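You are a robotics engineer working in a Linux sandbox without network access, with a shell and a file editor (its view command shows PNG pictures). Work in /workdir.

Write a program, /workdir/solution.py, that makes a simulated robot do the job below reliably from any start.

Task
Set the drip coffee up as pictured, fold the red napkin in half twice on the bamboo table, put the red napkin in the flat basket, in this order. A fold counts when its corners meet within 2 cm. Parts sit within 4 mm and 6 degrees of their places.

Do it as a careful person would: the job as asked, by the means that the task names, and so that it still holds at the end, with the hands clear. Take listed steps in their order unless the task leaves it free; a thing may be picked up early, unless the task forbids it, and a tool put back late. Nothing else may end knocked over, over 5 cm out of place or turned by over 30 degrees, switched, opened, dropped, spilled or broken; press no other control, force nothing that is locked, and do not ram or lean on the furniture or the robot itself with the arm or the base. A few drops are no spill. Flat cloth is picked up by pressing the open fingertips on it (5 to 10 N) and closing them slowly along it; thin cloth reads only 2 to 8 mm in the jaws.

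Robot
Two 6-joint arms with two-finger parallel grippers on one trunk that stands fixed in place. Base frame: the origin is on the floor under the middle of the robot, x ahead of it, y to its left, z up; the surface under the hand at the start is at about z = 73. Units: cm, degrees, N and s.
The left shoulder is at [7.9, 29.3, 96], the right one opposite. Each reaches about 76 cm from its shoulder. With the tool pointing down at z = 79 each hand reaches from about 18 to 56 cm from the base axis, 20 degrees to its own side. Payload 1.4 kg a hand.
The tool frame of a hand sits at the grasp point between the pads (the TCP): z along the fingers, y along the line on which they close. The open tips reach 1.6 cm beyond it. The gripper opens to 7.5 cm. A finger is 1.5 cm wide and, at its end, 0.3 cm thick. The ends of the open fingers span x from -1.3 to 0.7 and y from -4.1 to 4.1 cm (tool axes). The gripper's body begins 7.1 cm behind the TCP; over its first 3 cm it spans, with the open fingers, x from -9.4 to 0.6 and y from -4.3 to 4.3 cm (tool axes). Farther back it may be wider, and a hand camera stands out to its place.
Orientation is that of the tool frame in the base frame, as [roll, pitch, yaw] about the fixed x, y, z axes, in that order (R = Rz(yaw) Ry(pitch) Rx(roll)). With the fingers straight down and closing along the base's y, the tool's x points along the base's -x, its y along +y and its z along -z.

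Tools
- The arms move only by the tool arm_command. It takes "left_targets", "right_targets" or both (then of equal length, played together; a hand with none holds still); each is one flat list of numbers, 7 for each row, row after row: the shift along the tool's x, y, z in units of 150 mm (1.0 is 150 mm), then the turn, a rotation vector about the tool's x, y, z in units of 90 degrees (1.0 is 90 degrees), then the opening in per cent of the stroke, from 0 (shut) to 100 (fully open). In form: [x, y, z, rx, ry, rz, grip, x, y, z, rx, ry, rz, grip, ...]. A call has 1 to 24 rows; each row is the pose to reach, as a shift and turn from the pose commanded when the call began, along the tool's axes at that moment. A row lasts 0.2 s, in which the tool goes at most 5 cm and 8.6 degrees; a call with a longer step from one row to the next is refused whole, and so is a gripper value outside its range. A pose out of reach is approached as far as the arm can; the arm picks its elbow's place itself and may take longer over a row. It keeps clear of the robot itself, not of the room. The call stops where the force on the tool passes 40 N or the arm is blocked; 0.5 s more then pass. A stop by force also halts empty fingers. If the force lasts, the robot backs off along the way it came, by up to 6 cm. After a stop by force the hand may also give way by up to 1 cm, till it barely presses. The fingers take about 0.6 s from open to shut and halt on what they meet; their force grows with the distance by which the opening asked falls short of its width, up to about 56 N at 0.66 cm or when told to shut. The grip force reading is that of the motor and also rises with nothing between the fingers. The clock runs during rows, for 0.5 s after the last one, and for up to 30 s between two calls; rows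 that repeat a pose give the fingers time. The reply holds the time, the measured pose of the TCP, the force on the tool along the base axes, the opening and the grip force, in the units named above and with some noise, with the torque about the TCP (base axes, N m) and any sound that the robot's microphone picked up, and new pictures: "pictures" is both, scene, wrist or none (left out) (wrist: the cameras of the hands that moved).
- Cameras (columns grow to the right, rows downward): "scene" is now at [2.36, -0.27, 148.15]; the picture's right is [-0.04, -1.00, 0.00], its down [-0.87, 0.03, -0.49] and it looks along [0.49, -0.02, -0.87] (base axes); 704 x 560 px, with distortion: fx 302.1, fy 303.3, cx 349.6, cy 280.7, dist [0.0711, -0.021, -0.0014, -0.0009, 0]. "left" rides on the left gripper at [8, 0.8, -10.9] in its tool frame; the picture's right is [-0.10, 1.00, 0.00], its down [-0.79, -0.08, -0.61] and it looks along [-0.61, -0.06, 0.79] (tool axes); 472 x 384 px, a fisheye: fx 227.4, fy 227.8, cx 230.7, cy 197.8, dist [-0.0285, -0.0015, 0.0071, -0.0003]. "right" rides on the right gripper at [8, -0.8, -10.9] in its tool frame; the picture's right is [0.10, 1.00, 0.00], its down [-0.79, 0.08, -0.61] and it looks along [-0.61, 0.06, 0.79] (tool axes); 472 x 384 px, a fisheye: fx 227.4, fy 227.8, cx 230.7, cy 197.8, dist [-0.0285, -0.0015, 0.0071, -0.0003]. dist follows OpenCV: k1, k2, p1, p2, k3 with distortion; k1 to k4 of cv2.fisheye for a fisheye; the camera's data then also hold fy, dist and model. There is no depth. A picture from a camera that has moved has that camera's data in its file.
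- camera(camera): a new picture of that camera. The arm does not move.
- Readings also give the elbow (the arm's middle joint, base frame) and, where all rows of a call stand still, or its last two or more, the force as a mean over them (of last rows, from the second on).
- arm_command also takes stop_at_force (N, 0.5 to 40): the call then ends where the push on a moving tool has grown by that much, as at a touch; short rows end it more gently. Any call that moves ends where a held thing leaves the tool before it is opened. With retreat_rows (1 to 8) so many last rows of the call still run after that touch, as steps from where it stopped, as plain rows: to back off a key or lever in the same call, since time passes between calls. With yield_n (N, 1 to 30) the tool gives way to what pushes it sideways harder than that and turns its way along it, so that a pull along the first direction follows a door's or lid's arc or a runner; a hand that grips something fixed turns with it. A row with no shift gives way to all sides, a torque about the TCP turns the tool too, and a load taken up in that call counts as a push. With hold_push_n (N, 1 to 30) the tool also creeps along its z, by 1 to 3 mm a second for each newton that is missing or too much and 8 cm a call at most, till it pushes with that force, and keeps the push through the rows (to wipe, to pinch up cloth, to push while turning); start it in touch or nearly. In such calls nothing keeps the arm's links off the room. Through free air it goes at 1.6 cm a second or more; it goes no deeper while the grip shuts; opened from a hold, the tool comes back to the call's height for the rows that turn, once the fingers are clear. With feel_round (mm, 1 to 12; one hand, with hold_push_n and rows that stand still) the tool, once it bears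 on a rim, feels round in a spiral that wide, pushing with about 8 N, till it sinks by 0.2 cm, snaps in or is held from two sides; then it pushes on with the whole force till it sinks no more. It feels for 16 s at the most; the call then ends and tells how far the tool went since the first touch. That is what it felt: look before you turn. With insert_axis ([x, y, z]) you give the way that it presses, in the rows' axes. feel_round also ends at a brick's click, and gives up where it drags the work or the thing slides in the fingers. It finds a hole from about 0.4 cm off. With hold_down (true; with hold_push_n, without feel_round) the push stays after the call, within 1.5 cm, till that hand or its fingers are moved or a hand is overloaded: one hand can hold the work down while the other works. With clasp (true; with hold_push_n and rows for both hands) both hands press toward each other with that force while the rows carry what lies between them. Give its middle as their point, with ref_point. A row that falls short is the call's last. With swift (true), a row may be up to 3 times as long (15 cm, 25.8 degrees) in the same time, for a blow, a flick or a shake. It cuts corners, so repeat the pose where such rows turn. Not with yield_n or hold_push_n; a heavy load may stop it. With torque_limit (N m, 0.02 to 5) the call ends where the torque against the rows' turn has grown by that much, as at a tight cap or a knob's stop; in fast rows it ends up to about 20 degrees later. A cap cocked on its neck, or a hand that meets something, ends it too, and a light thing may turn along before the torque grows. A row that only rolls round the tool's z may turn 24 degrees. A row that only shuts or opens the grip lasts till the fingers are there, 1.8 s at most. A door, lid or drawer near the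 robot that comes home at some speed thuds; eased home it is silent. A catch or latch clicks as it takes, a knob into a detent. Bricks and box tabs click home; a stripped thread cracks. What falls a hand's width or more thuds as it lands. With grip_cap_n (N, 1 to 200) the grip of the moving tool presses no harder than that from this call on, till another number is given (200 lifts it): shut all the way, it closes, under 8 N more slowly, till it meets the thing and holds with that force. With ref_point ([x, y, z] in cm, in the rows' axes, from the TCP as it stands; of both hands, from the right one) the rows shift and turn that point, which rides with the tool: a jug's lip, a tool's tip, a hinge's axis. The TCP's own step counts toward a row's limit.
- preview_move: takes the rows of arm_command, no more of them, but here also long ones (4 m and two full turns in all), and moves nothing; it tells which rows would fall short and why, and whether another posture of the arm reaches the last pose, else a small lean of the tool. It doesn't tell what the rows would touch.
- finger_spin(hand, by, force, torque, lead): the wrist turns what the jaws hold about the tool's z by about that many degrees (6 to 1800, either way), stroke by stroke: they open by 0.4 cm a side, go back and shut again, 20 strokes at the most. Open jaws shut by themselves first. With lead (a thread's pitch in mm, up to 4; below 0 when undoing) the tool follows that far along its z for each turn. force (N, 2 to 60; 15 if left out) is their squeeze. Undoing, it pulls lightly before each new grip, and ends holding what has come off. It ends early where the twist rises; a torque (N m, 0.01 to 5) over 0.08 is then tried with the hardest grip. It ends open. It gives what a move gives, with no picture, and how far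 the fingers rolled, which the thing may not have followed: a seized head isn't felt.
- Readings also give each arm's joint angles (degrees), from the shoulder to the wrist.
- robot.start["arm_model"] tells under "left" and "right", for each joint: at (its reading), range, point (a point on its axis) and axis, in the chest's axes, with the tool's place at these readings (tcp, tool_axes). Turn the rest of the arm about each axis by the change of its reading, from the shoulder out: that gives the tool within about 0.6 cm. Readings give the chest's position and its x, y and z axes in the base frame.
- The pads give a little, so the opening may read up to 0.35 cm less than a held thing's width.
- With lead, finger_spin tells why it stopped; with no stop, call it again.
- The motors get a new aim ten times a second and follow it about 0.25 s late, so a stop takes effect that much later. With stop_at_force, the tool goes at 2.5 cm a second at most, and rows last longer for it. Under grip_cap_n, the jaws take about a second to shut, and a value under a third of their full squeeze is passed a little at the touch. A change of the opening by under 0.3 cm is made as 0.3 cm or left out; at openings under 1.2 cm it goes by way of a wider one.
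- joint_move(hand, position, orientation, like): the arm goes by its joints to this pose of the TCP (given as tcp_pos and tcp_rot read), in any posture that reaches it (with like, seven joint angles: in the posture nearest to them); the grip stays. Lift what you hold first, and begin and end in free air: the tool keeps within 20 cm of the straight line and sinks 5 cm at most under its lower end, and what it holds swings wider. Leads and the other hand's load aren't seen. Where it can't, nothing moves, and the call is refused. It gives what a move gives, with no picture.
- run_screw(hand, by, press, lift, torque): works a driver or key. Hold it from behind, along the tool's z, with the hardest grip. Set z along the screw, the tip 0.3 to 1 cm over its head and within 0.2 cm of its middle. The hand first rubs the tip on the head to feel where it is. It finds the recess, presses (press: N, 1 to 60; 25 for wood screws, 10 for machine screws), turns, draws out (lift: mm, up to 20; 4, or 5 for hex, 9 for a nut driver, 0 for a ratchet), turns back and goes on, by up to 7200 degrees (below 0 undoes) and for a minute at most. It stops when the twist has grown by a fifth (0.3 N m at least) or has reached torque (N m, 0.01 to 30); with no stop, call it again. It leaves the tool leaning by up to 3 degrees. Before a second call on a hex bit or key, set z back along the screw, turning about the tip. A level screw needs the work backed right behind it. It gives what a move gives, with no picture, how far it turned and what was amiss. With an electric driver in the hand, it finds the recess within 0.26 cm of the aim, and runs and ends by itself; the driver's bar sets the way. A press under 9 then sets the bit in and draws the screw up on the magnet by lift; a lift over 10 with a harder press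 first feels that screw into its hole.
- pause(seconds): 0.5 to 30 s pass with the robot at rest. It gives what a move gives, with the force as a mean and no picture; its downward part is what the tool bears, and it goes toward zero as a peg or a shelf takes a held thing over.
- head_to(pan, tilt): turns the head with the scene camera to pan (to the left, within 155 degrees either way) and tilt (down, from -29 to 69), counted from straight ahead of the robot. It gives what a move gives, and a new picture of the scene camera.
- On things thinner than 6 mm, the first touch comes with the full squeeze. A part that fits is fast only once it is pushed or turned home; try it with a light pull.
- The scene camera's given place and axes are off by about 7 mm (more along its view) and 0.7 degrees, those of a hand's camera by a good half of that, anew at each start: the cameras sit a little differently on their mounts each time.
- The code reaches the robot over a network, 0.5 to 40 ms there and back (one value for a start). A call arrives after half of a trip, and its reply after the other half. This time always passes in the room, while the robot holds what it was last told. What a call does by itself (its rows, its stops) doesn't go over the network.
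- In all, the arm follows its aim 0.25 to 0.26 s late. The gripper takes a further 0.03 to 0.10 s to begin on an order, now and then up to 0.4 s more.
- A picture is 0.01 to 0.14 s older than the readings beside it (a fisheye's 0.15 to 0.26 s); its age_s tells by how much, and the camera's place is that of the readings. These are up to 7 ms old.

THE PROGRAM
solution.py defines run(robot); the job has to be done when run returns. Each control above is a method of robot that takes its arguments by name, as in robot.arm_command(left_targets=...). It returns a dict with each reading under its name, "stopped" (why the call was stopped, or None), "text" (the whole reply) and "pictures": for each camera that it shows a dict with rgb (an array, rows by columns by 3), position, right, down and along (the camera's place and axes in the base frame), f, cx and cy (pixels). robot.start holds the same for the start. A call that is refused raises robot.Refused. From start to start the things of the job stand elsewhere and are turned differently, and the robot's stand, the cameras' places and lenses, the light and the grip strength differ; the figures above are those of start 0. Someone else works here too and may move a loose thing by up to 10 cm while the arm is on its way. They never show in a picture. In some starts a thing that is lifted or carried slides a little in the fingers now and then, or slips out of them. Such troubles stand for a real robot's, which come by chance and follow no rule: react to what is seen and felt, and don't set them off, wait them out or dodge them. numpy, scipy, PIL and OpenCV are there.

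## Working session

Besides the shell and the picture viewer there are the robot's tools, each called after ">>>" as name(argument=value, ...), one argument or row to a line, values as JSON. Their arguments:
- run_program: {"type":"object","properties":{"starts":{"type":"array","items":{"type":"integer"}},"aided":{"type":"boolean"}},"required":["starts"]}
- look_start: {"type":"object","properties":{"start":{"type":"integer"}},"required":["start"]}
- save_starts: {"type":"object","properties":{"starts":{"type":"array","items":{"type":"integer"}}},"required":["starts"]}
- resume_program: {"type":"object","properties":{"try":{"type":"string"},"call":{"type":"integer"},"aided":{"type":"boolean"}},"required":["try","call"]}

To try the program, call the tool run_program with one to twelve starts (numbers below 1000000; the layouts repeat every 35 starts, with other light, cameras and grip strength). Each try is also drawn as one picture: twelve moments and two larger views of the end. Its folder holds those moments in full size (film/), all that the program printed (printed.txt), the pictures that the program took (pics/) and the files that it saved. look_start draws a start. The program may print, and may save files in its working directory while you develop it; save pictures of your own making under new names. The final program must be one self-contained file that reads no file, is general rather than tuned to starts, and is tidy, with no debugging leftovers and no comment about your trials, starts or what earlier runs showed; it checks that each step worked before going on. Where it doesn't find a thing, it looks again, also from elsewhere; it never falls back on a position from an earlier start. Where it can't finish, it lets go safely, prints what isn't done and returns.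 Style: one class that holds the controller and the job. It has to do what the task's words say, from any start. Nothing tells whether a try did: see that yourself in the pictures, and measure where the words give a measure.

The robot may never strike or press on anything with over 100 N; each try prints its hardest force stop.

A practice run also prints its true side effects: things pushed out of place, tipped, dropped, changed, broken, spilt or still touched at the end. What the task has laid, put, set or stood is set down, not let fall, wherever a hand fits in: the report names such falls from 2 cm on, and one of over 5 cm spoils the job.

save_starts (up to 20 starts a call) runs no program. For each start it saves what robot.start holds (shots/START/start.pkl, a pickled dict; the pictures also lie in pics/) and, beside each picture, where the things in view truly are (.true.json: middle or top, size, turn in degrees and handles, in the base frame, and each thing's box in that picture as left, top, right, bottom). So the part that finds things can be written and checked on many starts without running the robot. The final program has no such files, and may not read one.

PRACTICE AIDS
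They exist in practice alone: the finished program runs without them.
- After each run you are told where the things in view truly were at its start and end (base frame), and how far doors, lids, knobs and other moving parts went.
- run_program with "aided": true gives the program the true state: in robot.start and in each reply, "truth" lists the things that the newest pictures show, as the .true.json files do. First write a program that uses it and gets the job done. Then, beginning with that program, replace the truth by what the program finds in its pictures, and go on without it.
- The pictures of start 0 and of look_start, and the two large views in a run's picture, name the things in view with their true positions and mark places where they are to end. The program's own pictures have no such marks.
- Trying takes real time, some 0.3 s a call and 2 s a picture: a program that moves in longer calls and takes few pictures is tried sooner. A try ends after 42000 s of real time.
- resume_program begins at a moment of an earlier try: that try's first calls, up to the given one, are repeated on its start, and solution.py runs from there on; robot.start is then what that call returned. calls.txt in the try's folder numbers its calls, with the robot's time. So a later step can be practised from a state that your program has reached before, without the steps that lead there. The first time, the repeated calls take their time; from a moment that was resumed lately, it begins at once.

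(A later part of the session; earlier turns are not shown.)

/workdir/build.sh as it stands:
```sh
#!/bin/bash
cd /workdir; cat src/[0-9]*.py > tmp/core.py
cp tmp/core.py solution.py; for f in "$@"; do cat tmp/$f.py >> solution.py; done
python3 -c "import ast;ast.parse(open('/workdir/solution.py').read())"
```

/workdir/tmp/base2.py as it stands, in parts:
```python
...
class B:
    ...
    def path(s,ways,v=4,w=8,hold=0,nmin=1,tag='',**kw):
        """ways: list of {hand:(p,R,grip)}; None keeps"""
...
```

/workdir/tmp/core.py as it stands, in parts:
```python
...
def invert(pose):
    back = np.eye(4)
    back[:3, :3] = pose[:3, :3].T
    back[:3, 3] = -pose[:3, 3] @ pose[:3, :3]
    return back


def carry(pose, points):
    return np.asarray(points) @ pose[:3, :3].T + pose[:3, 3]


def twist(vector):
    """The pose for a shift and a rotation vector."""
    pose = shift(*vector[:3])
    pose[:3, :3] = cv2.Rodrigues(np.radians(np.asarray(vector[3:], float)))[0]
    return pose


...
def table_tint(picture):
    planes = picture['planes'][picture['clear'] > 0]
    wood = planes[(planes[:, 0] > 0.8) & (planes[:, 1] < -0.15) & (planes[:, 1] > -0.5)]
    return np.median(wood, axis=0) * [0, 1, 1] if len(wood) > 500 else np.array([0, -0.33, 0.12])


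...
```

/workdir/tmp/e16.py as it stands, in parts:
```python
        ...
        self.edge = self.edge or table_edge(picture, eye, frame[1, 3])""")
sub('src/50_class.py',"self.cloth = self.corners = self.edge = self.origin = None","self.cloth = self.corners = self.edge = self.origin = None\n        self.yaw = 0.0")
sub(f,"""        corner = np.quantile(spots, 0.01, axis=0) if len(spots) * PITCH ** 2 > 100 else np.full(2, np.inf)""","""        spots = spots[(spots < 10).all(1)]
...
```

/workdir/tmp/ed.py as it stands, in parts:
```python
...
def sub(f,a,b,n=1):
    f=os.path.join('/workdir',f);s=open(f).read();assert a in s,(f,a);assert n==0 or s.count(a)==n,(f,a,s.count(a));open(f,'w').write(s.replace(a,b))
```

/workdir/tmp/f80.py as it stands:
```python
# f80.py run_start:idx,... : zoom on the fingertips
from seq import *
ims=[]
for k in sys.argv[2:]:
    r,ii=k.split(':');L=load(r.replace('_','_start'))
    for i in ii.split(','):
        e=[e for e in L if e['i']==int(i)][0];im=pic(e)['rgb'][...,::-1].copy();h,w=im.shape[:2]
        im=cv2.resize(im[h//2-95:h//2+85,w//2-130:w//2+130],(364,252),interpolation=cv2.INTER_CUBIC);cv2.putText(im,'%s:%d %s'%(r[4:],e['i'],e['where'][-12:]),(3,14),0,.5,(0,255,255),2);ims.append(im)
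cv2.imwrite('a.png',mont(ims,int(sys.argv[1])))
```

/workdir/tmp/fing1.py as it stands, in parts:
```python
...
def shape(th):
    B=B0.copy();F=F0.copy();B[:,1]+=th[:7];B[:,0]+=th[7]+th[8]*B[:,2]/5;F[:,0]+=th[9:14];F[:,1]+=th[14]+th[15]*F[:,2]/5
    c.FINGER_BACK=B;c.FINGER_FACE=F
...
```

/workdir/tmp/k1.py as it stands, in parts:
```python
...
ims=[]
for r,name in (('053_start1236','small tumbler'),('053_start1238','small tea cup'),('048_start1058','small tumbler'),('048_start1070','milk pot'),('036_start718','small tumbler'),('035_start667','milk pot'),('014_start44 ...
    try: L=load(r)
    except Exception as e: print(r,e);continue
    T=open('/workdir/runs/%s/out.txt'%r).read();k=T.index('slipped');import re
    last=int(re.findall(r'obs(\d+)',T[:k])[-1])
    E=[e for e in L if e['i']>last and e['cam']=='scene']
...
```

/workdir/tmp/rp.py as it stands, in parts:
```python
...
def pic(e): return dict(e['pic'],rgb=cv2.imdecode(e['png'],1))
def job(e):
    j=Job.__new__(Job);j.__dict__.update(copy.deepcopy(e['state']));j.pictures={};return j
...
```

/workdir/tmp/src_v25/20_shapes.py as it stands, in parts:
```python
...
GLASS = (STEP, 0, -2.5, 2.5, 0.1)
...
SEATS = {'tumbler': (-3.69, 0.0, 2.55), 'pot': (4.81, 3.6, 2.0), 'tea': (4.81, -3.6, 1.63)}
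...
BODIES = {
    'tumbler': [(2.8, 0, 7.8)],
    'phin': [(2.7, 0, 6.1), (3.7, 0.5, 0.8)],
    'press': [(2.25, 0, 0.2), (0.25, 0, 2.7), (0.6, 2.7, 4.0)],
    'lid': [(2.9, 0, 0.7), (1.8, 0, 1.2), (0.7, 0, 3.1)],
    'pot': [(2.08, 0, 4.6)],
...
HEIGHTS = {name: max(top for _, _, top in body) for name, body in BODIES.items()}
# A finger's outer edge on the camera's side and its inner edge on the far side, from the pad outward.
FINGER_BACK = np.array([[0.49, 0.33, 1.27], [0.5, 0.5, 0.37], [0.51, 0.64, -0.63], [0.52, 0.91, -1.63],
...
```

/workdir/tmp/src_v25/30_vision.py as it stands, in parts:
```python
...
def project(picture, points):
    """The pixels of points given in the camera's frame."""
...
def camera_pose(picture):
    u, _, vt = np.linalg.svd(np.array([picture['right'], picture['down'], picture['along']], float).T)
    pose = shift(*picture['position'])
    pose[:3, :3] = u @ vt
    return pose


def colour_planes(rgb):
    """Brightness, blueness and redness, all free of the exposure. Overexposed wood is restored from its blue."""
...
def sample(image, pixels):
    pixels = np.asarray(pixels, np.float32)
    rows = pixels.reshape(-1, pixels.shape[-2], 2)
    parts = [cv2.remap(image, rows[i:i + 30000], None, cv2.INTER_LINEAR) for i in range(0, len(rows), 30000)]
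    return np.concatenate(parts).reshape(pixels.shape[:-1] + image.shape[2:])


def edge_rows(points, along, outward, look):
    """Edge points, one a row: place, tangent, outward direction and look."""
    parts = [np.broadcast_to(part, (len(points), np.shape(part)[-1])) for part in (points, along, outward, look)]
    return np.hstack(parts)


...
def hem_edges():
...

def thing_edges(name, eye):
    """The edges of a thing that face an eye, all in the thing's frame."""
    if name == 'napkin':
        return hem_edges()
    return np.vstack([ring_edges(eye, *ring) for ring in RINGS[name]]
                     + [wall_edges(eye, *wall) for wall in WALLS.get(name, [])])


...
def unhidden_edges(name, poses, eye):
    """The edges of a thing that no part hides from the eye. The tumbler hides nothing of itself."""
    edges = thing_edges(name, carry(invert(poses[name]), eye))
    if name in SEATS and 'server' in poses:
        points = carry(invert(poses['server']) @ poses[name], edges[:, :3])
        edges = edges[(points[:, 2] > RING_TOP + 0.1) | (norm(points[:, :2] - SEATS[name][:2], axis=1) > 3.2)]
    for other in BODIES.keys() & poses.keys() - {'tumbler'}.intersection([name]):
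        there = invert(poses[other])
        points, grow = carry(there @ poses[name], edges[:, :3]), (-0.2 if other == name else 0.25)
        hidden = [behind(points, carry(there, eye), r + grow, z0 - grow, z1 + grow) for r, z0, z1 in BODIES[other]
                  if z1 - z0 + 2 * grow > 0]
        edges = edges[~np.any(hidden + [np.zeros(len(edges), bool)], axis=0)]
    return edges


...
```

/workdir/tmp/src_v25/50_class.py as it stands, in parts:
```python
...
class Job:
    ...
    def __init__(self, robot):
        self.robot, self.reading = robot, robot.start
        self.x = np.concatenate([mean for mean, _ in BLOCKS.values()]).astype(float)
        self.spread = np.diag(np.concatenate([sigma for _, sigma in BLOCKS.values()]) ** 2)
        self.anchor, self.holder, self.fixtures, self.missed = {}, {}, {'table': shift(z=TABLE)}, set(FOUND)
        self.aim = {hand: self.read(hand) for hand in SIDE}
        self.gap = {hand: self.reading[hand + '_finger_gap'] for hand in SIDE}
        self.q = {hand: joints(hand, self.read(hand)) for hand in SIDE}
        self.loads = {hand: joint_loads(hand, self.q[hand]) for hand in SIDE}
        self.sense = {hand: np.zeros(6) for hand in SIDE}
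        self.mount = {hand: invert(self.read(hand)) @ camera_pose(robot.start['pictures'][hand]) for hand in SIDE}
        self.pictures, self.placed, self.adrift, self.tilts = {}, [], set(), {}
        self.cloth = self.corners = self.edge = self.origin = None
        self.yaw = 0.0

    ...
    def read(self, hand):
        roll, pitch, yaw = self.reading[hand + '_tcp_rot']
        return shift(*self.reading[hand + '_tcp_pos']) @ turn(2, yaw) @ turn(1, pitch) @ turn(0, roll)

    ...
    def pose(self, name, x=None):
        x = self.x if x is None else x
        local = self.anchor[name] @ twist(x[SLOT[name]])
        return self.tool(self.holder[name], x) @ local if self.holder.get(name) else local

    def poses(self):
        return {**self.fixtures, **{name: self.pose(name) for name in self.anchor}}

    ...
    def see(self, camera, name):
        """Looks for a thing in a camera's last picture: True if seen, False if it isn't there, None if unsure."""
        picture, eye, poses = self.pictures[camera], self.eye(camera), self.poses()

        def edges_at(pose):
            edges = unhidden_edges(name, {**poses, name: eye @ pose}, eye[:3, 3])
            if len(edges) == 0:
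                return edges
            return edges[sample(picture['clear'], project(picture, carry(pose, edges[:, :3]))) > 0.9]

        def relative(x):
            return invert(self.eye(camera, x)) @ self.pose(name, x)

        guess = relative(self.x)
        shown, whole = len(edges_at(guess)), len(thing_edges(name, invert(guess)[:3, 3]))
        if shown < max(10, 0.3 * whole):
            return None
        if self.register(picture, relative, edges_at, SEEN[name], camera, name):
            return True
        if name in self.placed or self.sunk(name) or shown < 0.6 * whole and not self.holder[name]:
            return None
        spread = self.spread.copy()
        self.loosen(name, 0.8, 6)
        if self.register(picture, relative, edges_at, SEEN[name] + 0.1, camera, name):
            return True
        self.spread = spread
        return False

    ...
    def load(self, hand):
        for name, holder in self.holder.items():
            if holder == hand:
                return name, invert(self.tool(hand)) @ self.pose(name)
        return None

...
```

```bash
cd /workdir/tmp; python3 o.py 052 F2 | grep -v "0-3" | cut -c1-150; grep "^#\|NAP" ../runs/053_start1245/out.txt | awk '/take_open_corner>pinch>rise/{f=1} f' | grep -B1 "^#" | grep -v "^--" | cut -c1-150 | tail -60 | head -44; python3 f80.py 4 053_1245:198,199,204,211,218,221,224,225,226,227,228,229
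```

```text
1190 ['Done.']
   F2  #158 c0  1.0, 0.2, 0.0 | c1  0.9,-0.6, 0.6 | c2  0.8,-1.5, 1.3 MAX 2.2 xy 1.8 mid 1.4
1192 ['Done.']
   F2  #159 c0  1.5,-0.4, 0.0 | c1  1.4, 0.3, 0.5 | c2  2.3,-1.3, 0.2 MAX 2.7 xy 2.7 mid 1.4
1196 ['Done.']
   F2  #156 c0  0.3,-0.1, 0.0 | c1  0.0,-1.0, 1.3 | c2 -0.6,-0.3, 0.7 MAX 1.7 xy 1.0 mid 1.0
1198 ['Done.']
   F2  #203 c0  0.1, 0.6, 0.0 | c1  0.6,-0.8, 1.1 | c2 -0.5,-0.5, 1.1 MAX 1.8 xy 1.5 mid 1.0
1200 ['the tea has been moved', "the napkin's hem is not where it was", "the napkin's hem is not where it was", '                                     
1202 ['Done.']
   F2  #159 c0 -0.0, 0.7, 0.0 | c1 -0.2,-0.7, 1.3 | c2 -0.7,-0.2, 0.8 MAX 1.9 xy 1.4 mid 1.0
1204 ['Done.']
   F2  #180 c0  0.8,-0.7, 0.0 | c1  1.6,-2.5, 0.9 | c2  0.7,-0.6, 0.9 MAX 3.1 xy 3.0 mid 1.8
1206 ['Done.']
   F2  #143 c0  1.0,-0.8, 0.1 | c1 -0.5, 0.6, 0.6 | c2 -0.3,-0.1, 0.7 MAX 2.1 xy 2.1 mid 1.2
1209 ["the napkin's hem is not where it was", 'Done.']
   F2  #154 c0  0.7,-0.0, 0.0 | c1  0.9,-0.1, 0.8 | c2  0.2, 0.2, 0.3 MAX 1.2 xy 0.9 mid 0.7
1212 ['Done.']
   F2  #168 c0  0.5, 0.8, 0.0 | c1  1.5, 0.3, 0.1 | c2  0.9, 0.2, 0.2 MAX 1.6 xy 1.6 mid 0.8
1215 ['Done.']
   F2  #154 c0  0.3, 0.6, 0.1 | c1 -1.0, 0.0, 1.9 | c2 -1.4,-0.8, 1.1 MAX 2.5 xy 2.2 mid 1.3
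1218 ['Done.']
   F2  #180 c0  1.1, 0.3, 0.0 | c1 -0.2,-1.7, 2.8 | c2 -3.8, 1.1, 2.0 MAX 5.3 xy 4.9 mid 3.3
    NAP 221 l [47.1 21.7  0.1] [47.1 20.5  2. ] [41.4 22.1  1.5] [46.7 21.7  0.1] 0.26
#286 t687 w3503 second_fold>smooth>touch l 6 [39.38 19.59 77.  ] lag [-0.02 -0.11  0.2 ] F [-0.2, 0.4, 0.1] gap 1.33 0.0 
    NAP 222 l [47.2 21.6  0.1] [47.3 20.4  2. ] [41.5 22.1  0.7] [46.9 21.6  0.1] 0.26
#287 t690 w3521 second_fold>smooth>touch l 10 [39.63 19.48 74.9 ] lag [0. 0. 0.] F [-2.2, 0.4, 4.8] gap 1.33 0.1 
    NAP 223 l [47.3 21.5  0.1] [47.9 21.3  0.1] [41.7 21.7  0.9] [47.  21.3  0.1] 0.26
#288 t694 w3556 second_fold>smooth l 17 [42.93 19.49 74.75] lag [0. 0. 0.] F [-0.4, 0.1, 5.6] gap 7.31 0.2 
    NAP 224 l [47.3 21.5  0.1] [48.  21.1  0.7] [41.7 21.8  0.6] [47.  21.3  0.1] 0.26
#289 t696 w3570 second_fold>rise l 8 [42.95 19.7  79.1 ] lag [ 0.01  0.22 -1.58] F [0.4, 0.1, 0.1] gap 7.31 0.0 
#291 t698 w3574 second_fold>smooth>touch l 4 [40.37 20.25 80.47] lag [-0.06  0.05 -0.15] F [1.8, 0.3, 0.3] gap 1.33 0.0 
    NAP 225 l [47.3 21.5  0.1] [48.  21.1  0.7] [41.7 21.8  0.6] [47.  21.3  0.1] 0.26
#292 t700 w3578 second_fold>smooth>touch l 6 [40.49 19.7  76.98] lag [ 0.1  -0.13  0.18] F [-0.5, 0.6, 1.2] gap 1.33 0.1 
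    NAP 226 l [47.5 21.4  0.1] [48.1 21.   0.7] [42.  21.8  0.4] [47.2 21.2  0.1] 0.26
#293 t703 w3590 second_fold>smooth>touch l 10 [40.73 19.59 74.86] lag [0. 0. 0.] F [-0.7, 0.9, 5.2] gap 1.33 0.2 
    NAP 227 l [47.5 21.2  0.1] [48.1 20.8  0.8] [42.  21.4  1.3] [47.2 20.9  0.1] 0.26
#294 t707 w3624 second_fold>smooth l 17 [43.95 19.61 74.71] lag [0. 0. 0.] F [-1.2, 0.0, 7.4] gap 7.34 0.3 
    NAP 228 l [47.5 21.2  0.1] [48.1 20.8  0.7] [42.  21.5  1.4] [47.2 20.9  0.1] 0.26
#295 t709 w3636 second_fold>retire>rise l 9 [43.81 20.04 80.07] lag [ 0.06  0.16 -1.56] F [0.0, -0.3, -0.8] gap 7.34 0.1 
#297 t712 w3641 second_fold>retire>lead l 10 [39.89 37.2  91.42] lag [-0.19  0.03 -0.22] F [0.8, 0.0, -0.5] gap 7.34 0.0 
#298 t716 w3647 find_napkin>survey>park>travel l 16 [ 22.07  40.95 100.03] lag [ 0.08 -0.02  0.03] F [1.0, -1.0, 1.0] gap 7.34 0.1 
#299 t721 w3655 find_napkin>survey>park>travel r 20 [ 22.08 -41.   100.06] lag [ 0.09 -0.    0.06] F [-0.2, -0.1, 0.0] gap 2.99 0.0 
    NAP 230 s [47.5 21.2  0.1] [48.1 20.8  0.7] [42.  21.5  1.4] [47.2 20.9  0.1] 0.26
#302 t724 w3663 line_up>swivel>travel l 1 [ 22.04  40.98 100.03] lag [ 0.01  0.02 -0.  ] F [0.2, -0.2, -0.1] gap 7.34 0.1 
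    NAP 231 l [47.5 21.2  0.1] [48.1 20.8  0.7] [42.  21.5  1.4] [47.2 20.9  0.1] 0.26
#304 t730 w3674 line_up>swivel>travel l 25 [40.91 13.61 81.88] lag [ 0.06 -0.05  0.28] F [-0.3, 0.2, -0.2] gap 7.02 0.1 
#305 t732 w3677 line_up>swivel l 5 [40.91 13.47 77.24] lag [0.08 0.01 0.12] F [0.0, 0.6, 0.5] gap 7.02 0.1 
#306 t735 w3693 line_up>swivel>press>press l 10 [40.95 13.26 74.79] lag [0. 0. 0.] F [-1.0, 1.5, 3.1] gap 7.02 0.0 
#307 t736 w3709 line_up>swivel>press>press l 5 [40.92 13.28 74.73] lag [0. 0. 0.] F [-0.6, 0.0, 6.8] gap 7.05 0.5 
#308 t738 w3725 line_up>swivel>press>press l 5 [40.91 13.29 74.71] lag [0. 0. 0.] F [-0.6, -0.5, 5.0] gap 7.02 0.1 
    NAP 232 l [39.1 14.5  0.1] [39.8 14.5  1.1] [34.7 11.   1.4] [39.1 14.2  0.1] 0.26
#309 t742 w3775 line_up>swivel l 20 [39.14  4.66 74.71] lag [0. 0. 0.] F [0.5, 2.2, 6.7] gap 7.02 0.1 
#310 t745 w3804 line_up>swivel>press>press l 10 [39.14  4.67 74.7 ] lag [0. 0. 0.] F [1.1, 1.4, 6.7] gap 7.02 0.0 
#311 t746 w3820 line_up>swivel>press>press l 5 [39.13  4.62 74.69] lag [0. 0. 0.] F [0.6, 1.8, 6.9] gap 7.05 0.5 
    NAP 233 l [30.8  2.1  0.1] [31.3  2.6  1.2] [30.  -3.4  1.3] [31.   1.8  0.1] 0.27
#312 t751 w3877 line_up>swivel l 20 [37.03 -4.36 74.71] lag [0. 0. 0.] F [-0.1, 2.1, 5.4] gap 7.05 0.5 
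    NAP 234 l [30.7  2.1  0.1] [31.2  2.7  0.8] [30.  -3.4  1.4] [31.   1.8  0.1] 0.27
#313 t753 w3896 line_up>swivel>retire>rise l 9 [36.43 -4.55 79.21] lag [-0.47 -0.24 -2.3 ] F [0.0, -0.2, 0.1] gap 7.02 0.1 
#315 t757 w3902 line_up>swivel>retire>lead l 10 [35.74 12.18 91.45] lag [-0.06 -0.14 -0.19] F [0.4, -1.0, 0.0] gap 7.02 0.0 
#316 t761 w3910 line_up>find_napkin>survey>park>travel l 18 [21.89 40.97 99.88] lag [-0.08 -0.04 -0.12] F [-0.5, -0.4, -0.2] gap 7.02 0.1 
    NAP 236 r [30.7  2.1  0.1] [31.2  2.7  0.8] [30.  -3.4  1.4] [31.   1.8  0.1] 0.27
#319 t768 w3930 draw_into_basket>pinch>travel r 25 [ 36.33 -11.43  83.94] lag [0.14 0.05 0.15] F [0.3, 0.0, 0.7] gap 3.97 0.1 
    NAP 237 r [30.7  2.1  0.1] [31.2  2.7  0.8] [30.  -3.4  1.4] [31.   1.8  0.1] 0.27
#320 t770 w3937 draw_into_basket>pinch r 6 [ 36.85 -11.58  80.58] lag [0.11 0.05 0.21] F [0.2, 0.3, 0.6] gap 3.97 0.0 
    NAP 238 r [30.7  2.1  0.1] [31.2  2.7  0.8] [30.  -3.4  1.4] [31.   1.8  0.1] 0.27
#321 t772 w3942 draw_into_basket>pinch r 6 [ 37.47 -11.84  77.47] lag [-0.09 -0.11  0.17] F [0.0, -1.2, 0.6] gap 3.97 0.0 
```

View /workdir/tmp/a.png

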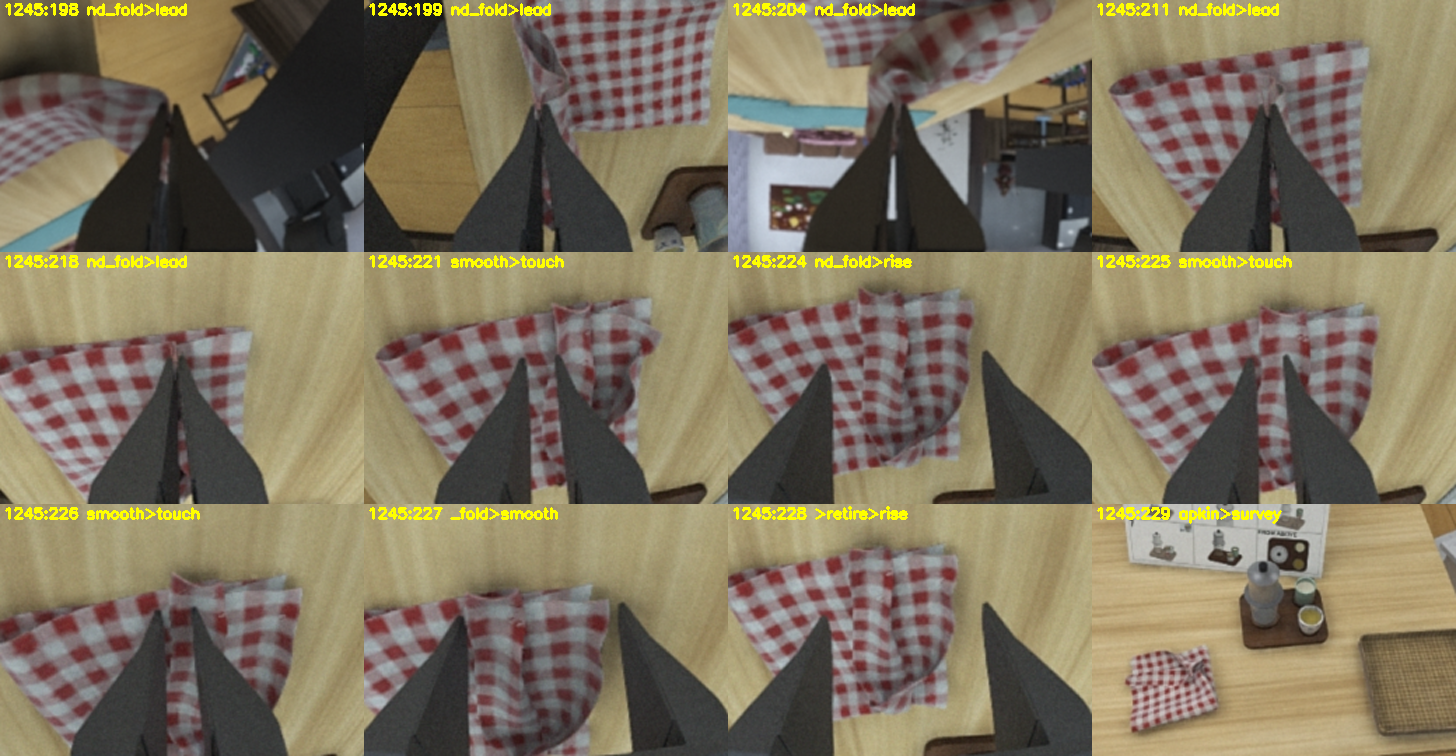

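```bash
cd /workdir; cp -r src tmp/src_v26; python3 - <<'E'
import sys;sys.path.insert(0,'tmp')
from ed import sub
f='src/20_shapes.py'
sub(f,"# A finger's outer edge",'''# The parts that may fall over: the tilt at which each lies, and radii and heights that span its outline.
FALLEN = {'tumbler': (87.5, [(2.46, 0), (2.8, 7.8)]), 'phin': (99, [(2.6, 0), (3.68, 0.7), (2.75, 6.1)]),
          'pot': (88, [(1.82, 0), (2.05, 4.6)]), 'tea': (80, [(1.6, 0), (2.1, 2.2), (2.33, 4.2)])}
HULLS = {name: np.array([[r * np.cos(a), r * np.sin(a), z] for r, z in rings for a in np.arange(24) * np.pi / 12])
         for name, (_, rings) in FALLEN.items()}
# A finger's outer edge''')
f='src/30_vision.py'
sub(f,'''def thing_edges(name, eye):
    """The edges of a thing that face an eye, all in the thing's frame."""
    if name == 'napkin':
        return hem_edges()
''','''def outline_edges(points, eye):
    """The outline of a fallen part, which is bluer than the wood round it."""
    rays = (points - eye) / norm(points - eye, axis=1)[:, None]
    flat = rays @ np.linalg.svd(rays - rays.mean(0))[2][:2].T
    hull = cv2.convexHull(flat.astype(np.float32), returnPoints=False)[:, 0]
    loop = points[np.append(hull, hull[0])]
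    run = np.append(0, np.cumsum(norm(np.diff(loop, axis=0), axis=1)))
    line = np.column_stack([np.interp(np.linspace(0, run[-1], 41), run, column) for column in loop.T])
    return edge_rows((line[:-1] + line[1:]) / 2, np.diff(line, axis=0), line[1:] - points.mean(0), GLASS)


def has_fallen(name, pose):
    return name in FALLEN and pose[2, 2] < 0.7


def thing_edges(name, pose, eye):
    """The edges of a thing that face an eye, in the thing's frame."""
    eye = carry(invert(pose), eye)
    if name == 'napkin':
        return hem_edges()
    if has_fallen(name, pose):
        return outline_edges(HULLS[name], eye)
''')
sub(f,"edges = thing_edges(name, carry(invert(poses[name]), eye))","edges = thing_edges(name, poses[name], eye)")
sub(f,"if name in SEATS and 'server' in poses:","if name in SEATS and 'server' in poses:")
sub(f,'''    """The edges of a thing that no part hides from the eye. The tumbler hides nothing of itself."""''','''    """The edges of a thing that no part hides from the eye. Glass and outlines hide nothing of themselves."""''')
sub(f,"for other in BODIES.keys() & poses.keys() - {'tumbler'}.intersection([name]):","for other in BODIES.keys() & poses.keys() - ({name} if name == 'tumbler' or has_fallen(name, poses[name]) else set()):")
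f='src/50_class.py'
sub(f,"len(thing_edges(name, invert(guess)[:3, 3]))","len(thing_edges(name, poses[name], eye[:3, 3]))")
E
./build.sh; cd tmp; cat > k2.py <<'E'
from seq import *
import re
S=[]
for r,name in (('053_start1236','tumbler'),('053_start1238','tea'),('035_start667','pot'),('014_start44','phin')):
    L=load(r);T=open('/workdir/runs/%s/out.txt'%r).read();k=T.index('slipped')
    last=int(re.findall(r'obs(\d+)',T[:k])[-1]);E=[e for e in L if e['i']>last][:14];n=0
    for e in E:
        t=e['state']['truth'][NM[name]];p=pic(e)
        if e['cam']=='scene': eye=camera_pose(p)@twist(e['state']['x'][:6])
        else:
            try: eye=job(e).eye(e['cam'])
            except Exception: continue
        u=project(p,carry(invert(eye),[t['centre']]))[0]
        if not(20<u[0]<p['rgb'].shape[1]-20 and 20<u[1]<p['rgb'].shape[0]-(20 if e['cam']=='scene' else 110)): continue
        S.append((r,name,e['i'],e['cam'],p,eye,t,e['state']['reading'].get(e['cam']+'_finger_gap'),e['state']['mount'].get(e['cam'])))
        p=dict(p,planes=colour_planes(p['rgb']));p['clear']=np.ones(p['planes'].shape[:2],'f4');tint=table_tint(p)
        a=np.arange(12)*np.pi/6;P=np.add(t['centre'],np.column_stack([np.cos(a),np.sin(a),0*a]));v=sample(p['planes'],project(p,carry(invert(eye),P)))-tint
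        print(r,name,e['i'],e['cam'],t['centre'],v.mean(0),v.std(0))
pickle.dump(S,open('fallen.pkl','wb'))
E
python3 k2.py 2>&1 | tail -50
```

```text
053_start1236 tumbler 6 scene [49.8, 5.1, 75.6] [ 1.01  0.26 -0.12] [0.02 0.02 0.01]
053_start1236 tumbler 7 scene [49.8, 5.1, 75.6] [ 1.02  0.27 -0.12] [0.02 0.01 0.  ]
053_start1236 tumbler 8 scene [49.8, 5.1, 75.6] [ 1.    0.26 -0.12] [0.02 0.02 0.01]
053_start1236 tumbler 9 right [49.8, 5.1, 75.6] [ 1.01  0.29 -0.09] [0.04 0.01 0.02]
053_start1236 tumbler 10 right [49.8, 5.1, 75.6] [ 0.27  0.29 -0.09] [0.01 0.03 0.01]
053_start1236 tumbler 11 right [49.8, 5.1, 75.6] [ 0.98  0.26 -0.12] [0.03 0.02 0.01]
053_start1236 tumbler 12 right [49.8, 5.1, 75.6] [ 0.91  0.29 -0.11] [0.04 0.03 0.01]
053_start1236 tumbler 13 right [49.8, 5.1, 75.6] [ 0.96  0.27 -0.12] [0.02 0.01 0.  ]
053_start1236 tumbler 14 right [49.8, 5.1, 75.6] [ 0.86  0.25 -0.06] [0.07 0.04 0.07]
053_start1236 tumbler 15 scene [49.8, 5.1, 75.6] [ 1.02  0.27 -0.12] [0.02 0.01 0.  ]
053_start1236 tumbler 16 scene [49.8, 5.1, 75.6] [ 1.02  0.27 -0.12] [0.02 0.01 0.  ]
053_start1236 tumbler 17 scene [49.8, 5.1, 75.6] [ 1.02  0.27 -0.12] [0.02 0.01 0.  ]
053_start1236 tumbler 18 right [49.8, 5.1, 75.6] [ 0.94  0.28 -0.1 ] [0.05 0.02 0.01]
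053_start1236 tumbler 19 right [49.8, 5.1, 75.6] [ 0.28  0.29 -0.09] [0.02 0.04 0.02]
053_start1238 tea 108 scene [40.5, -4.7, 75.1] [ 1.18  0.23 -0.07] [0.18 0.11 0.04]
053_start1238 tea 109 scene [40.5, -4.7, 75.1] [ 1.16  0.23 -0.07] [0.19 0.11 0.04]
053_start1238 tea 110 scene [40.5, -4.7, 75.1] [ 1.22  0.26 -0.09] [0.16 0.08 0.03]
053_start1238 tea 111 right [40.5, -4.7, 75.1] [ 1.05  0.26 -0.09] [0.11 0.02 0.01]
053_start1238 tea 112 right [40.5, -4.7, 75.1] [ 0.38  0.29 -0.1 ] [0.21 0.02 0.02]
053_start1238 tea 113 right [40.5, -4.7, 75.1] [ 1.01  0.15 -0.05] [0.23 0.17 0.07]
053_start1238 tea 114 right [40.5, -4.7, 75.1] [ 1.03  0.25 -0.08] [0.14 0.04 0.02]
053_start1238 tea 115 right [40.5, -4.7, 75.1] [ 0.92  0.22 -0.06] [0.14 0.06 0.03]
053_start1238 tea 116 right [40.5, -4.7, 75.1] [ 0.95  0.17 -0.05] [0.25 0.14 0.05]
053_start1238 tea 117 scene [40.5, -4.7, 75.1] [ 1.2   0.25 -0.08] [0.17 0.09 0.04]
053_start1238 tea 118 scene [40.5, -4.7, 75.1] [ 1.16  0.24 -0.08] [0.18 0.1  0.04]
053_start1238 tea 119 scene [40.5, -4.7, 75.1] [ 1.25  0.27 -0.09] [0.14 0.06 0.03]
053_start1238 tea 120 right [40.5, -4.7, 75.1] [ 1.04  0.24 -0.08] [0.09 0.04 0.02]
053_start1238 tea 121 right [40.5, -4.7, 75.1] [ 0.32  0.27 -0.08] [0.09 0.04 0.02]
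035_start667 pot 60 scene [39.5, -17.2, 75.1] [ 1.05  0.32 -0.23] [0.03 0.   0.  ]
035_start667 pot 61 right [39.5, -17.2, 75.1] [ 0.72  0.29 -0.25] [0.07 0.01 0.01]
035_start667 pot 62 scene [39.5, -17.2, 75.1] [ 1.05  0.32 -0.23] [0.03 0.   0.01]
035_start667 pot 63 right [39.5, -17.2, 75.1] [ 0.7   0.29 -0.25] [0.08 0.01 0.01]
035_start667 pot 64 scene [39.5, -17.2, 75.1] [ 1.05  0.32 -0.23] [0.03 0.   0.01]
035_start667 pot 65 right [39.5, -17.2, 75.1] [ 0.69  0.29 -0.25] [0.08 0.01 0.01]
035_start667 pot 66 scene [39.5, -17.2, 75.1] [ 1.05  0.32 -0.23] [0.03 0.   0.  ]
035_start667 pot 67 right [39.5, -17.2, 75.1] [ 0.69  0.29 -0.25] [0.07 0.01 0.01]
035_start667 pot 68 scene [39.5, -17.2, 75.1] [ 1.05  0.32 -0.23] [0.03 0.   0.  ]
035_start667 pot 69 right [39.5, -17.2, 75.1] [ 0.7   0.3  -0.25] [0.07 0.01 0.01]
014_start44 phin 18 scene [41.7, -29.8, 76.2] [ 0.72  0.34 -0.11] [0.05 0.   0.  ]
014_start44 phin 20 scene [41.7, -29.8, 76.2] [ 0.71  0.34 -0.11] [0.04 0.01 0.  ]
014_start44 phin 21 scene [41.7, -29.8, 76.2] [ 0.72  0.34 -0.11] [0.04 0.01 0.  ]
014_start44 phin 22 scene [41.7, -29.8, 76.2] [ 0.7   0.33 -0.11] [0.05 0.01 0.01]
014_start44 phin 23 scene [41.7, -29.8, 76.2] [ 0.72  0.34 -0.12] [0.05 0.01 0.  ]
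014_start44 phin 24 scene [41.7, -29.8, 76.2] [ 0.72  0.34 -0.11] [0.05 0.   0.  ]
014_start44 phin 25 scene [41.7, -29.8, 76.2] [ 0.71  0.33 -0.11] [0.05 0.01 0.01]
014_start44 phin 26 scene [41.7, -29.8, 76.2] [ 0.73  0.34 -0.11] [0.04 0.01 0.  ]
014_start44 phin 27 scene [41.7, -29.8, 76.2] [ 0.72  0.34 -0.11] [0.04 0.   0.  ]
014_start44 phin 28 scene [41.7, -29.8, 76.2] [ 0.71  0.34 -0.11] [0.05 0.01 0.01]
```

```bash
cd /workdir; ls; ls src tmp | head -150; wc -l src/*.py; cat build.sh
```

```text
build.sh
pics
runs
shots
solution.py
src
start0
tmp
src:
10_geom.py
20_shapes.py
30_vision.py
35_search.py
40_plan.py
45_cloth.py
50_class.py
60_coffee.py
70_napkin.py
80_run.py

tmp:
40_plan_v3.txt
45_hang_v4.txt
45_tent_v5.txt
70_edge_v1.txt
70_edge_v3.txt
70_hang_v4.txt
70_tent_v2.txt
70_tent_v5.txt
70_v10.py
70_v11.py
70_v6.py
70_v8.py
70_v9.py
a.png
acc.pkl
b.png
base.py
base2.py
cam.py
col.py
core.py
cs.py
dbg.py
e.py
e1.py
e10.py
e11.py
e16.py
e2.py
e3.py
e4.py
e44.py
e45.py
e46.py
e47.py
e48.py
e48b.py
e49.py
e5.py
e50.py
e53.py
e6.py
e9.py
ed.py
edge1.py
err0.py
err1.py
expo.py
f10.py
f11.py
f12.py
f13.py
f14.py
f15.py
f16.py
f17.py
f18.py
f19.py
f2.py
f20.py
f21.py
f22.py
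f23.py
f24.py
f25.py
f26.py
f27.py
f28.py
f29.py
f3.py
f30.py
f31.py
f32.py
f33.py
f34.py
f35.py
f36.py
f37.py
f38.py
f39.py
f4.py
f40.py
f41.pkl
f41.py
f42.py
f43.py
f44.py
f45.py
f46.py
f47.pkl
f47.py
f48.py
f49.py
f49l.pkl
f49r.pkl
f5.py
f50.py
f51.py
f52.py
f53.py
f54.py
f55.py
f56.py
f57.py
f58.py
f59.pkl
f59.py
f6.py
f60.py
f61.py
f62.py
f63.py
f7.py
f70.pkl
f70.py
f71.py
f72.py
f8.py
f80.py
f81.py
f9.py
fallen.pkl
fing0.py
fing1.py
fit0.py
fric.py
fs.py
g1.py
g10.py
g2.py
g20.py
g3.py
g4.py
g5.py
g6.py
g7.py
g8.py
   159 src/10_geom.py
    85 src/20_shapes.py
   251 src/30_vision.py
   109 src/35_search.py
   215 src/40_plan.py
    98 src/45_cloth.py
   356 src/50_class.py
   172 src/60_coffee.py
   467 src/70_napkin.py
    60 src/80_run.py
  1972 total
#!/bin/bash
cd /workdir; cat src/[0-9]*.py > tmp/core.py
cp tmp/core.py solution.py; for f in "$@"; do cat tmp/$f.py >> solution.py; done
python3 -c "import ast;ast.parse(open('/workdir/solution.py').read())"
```

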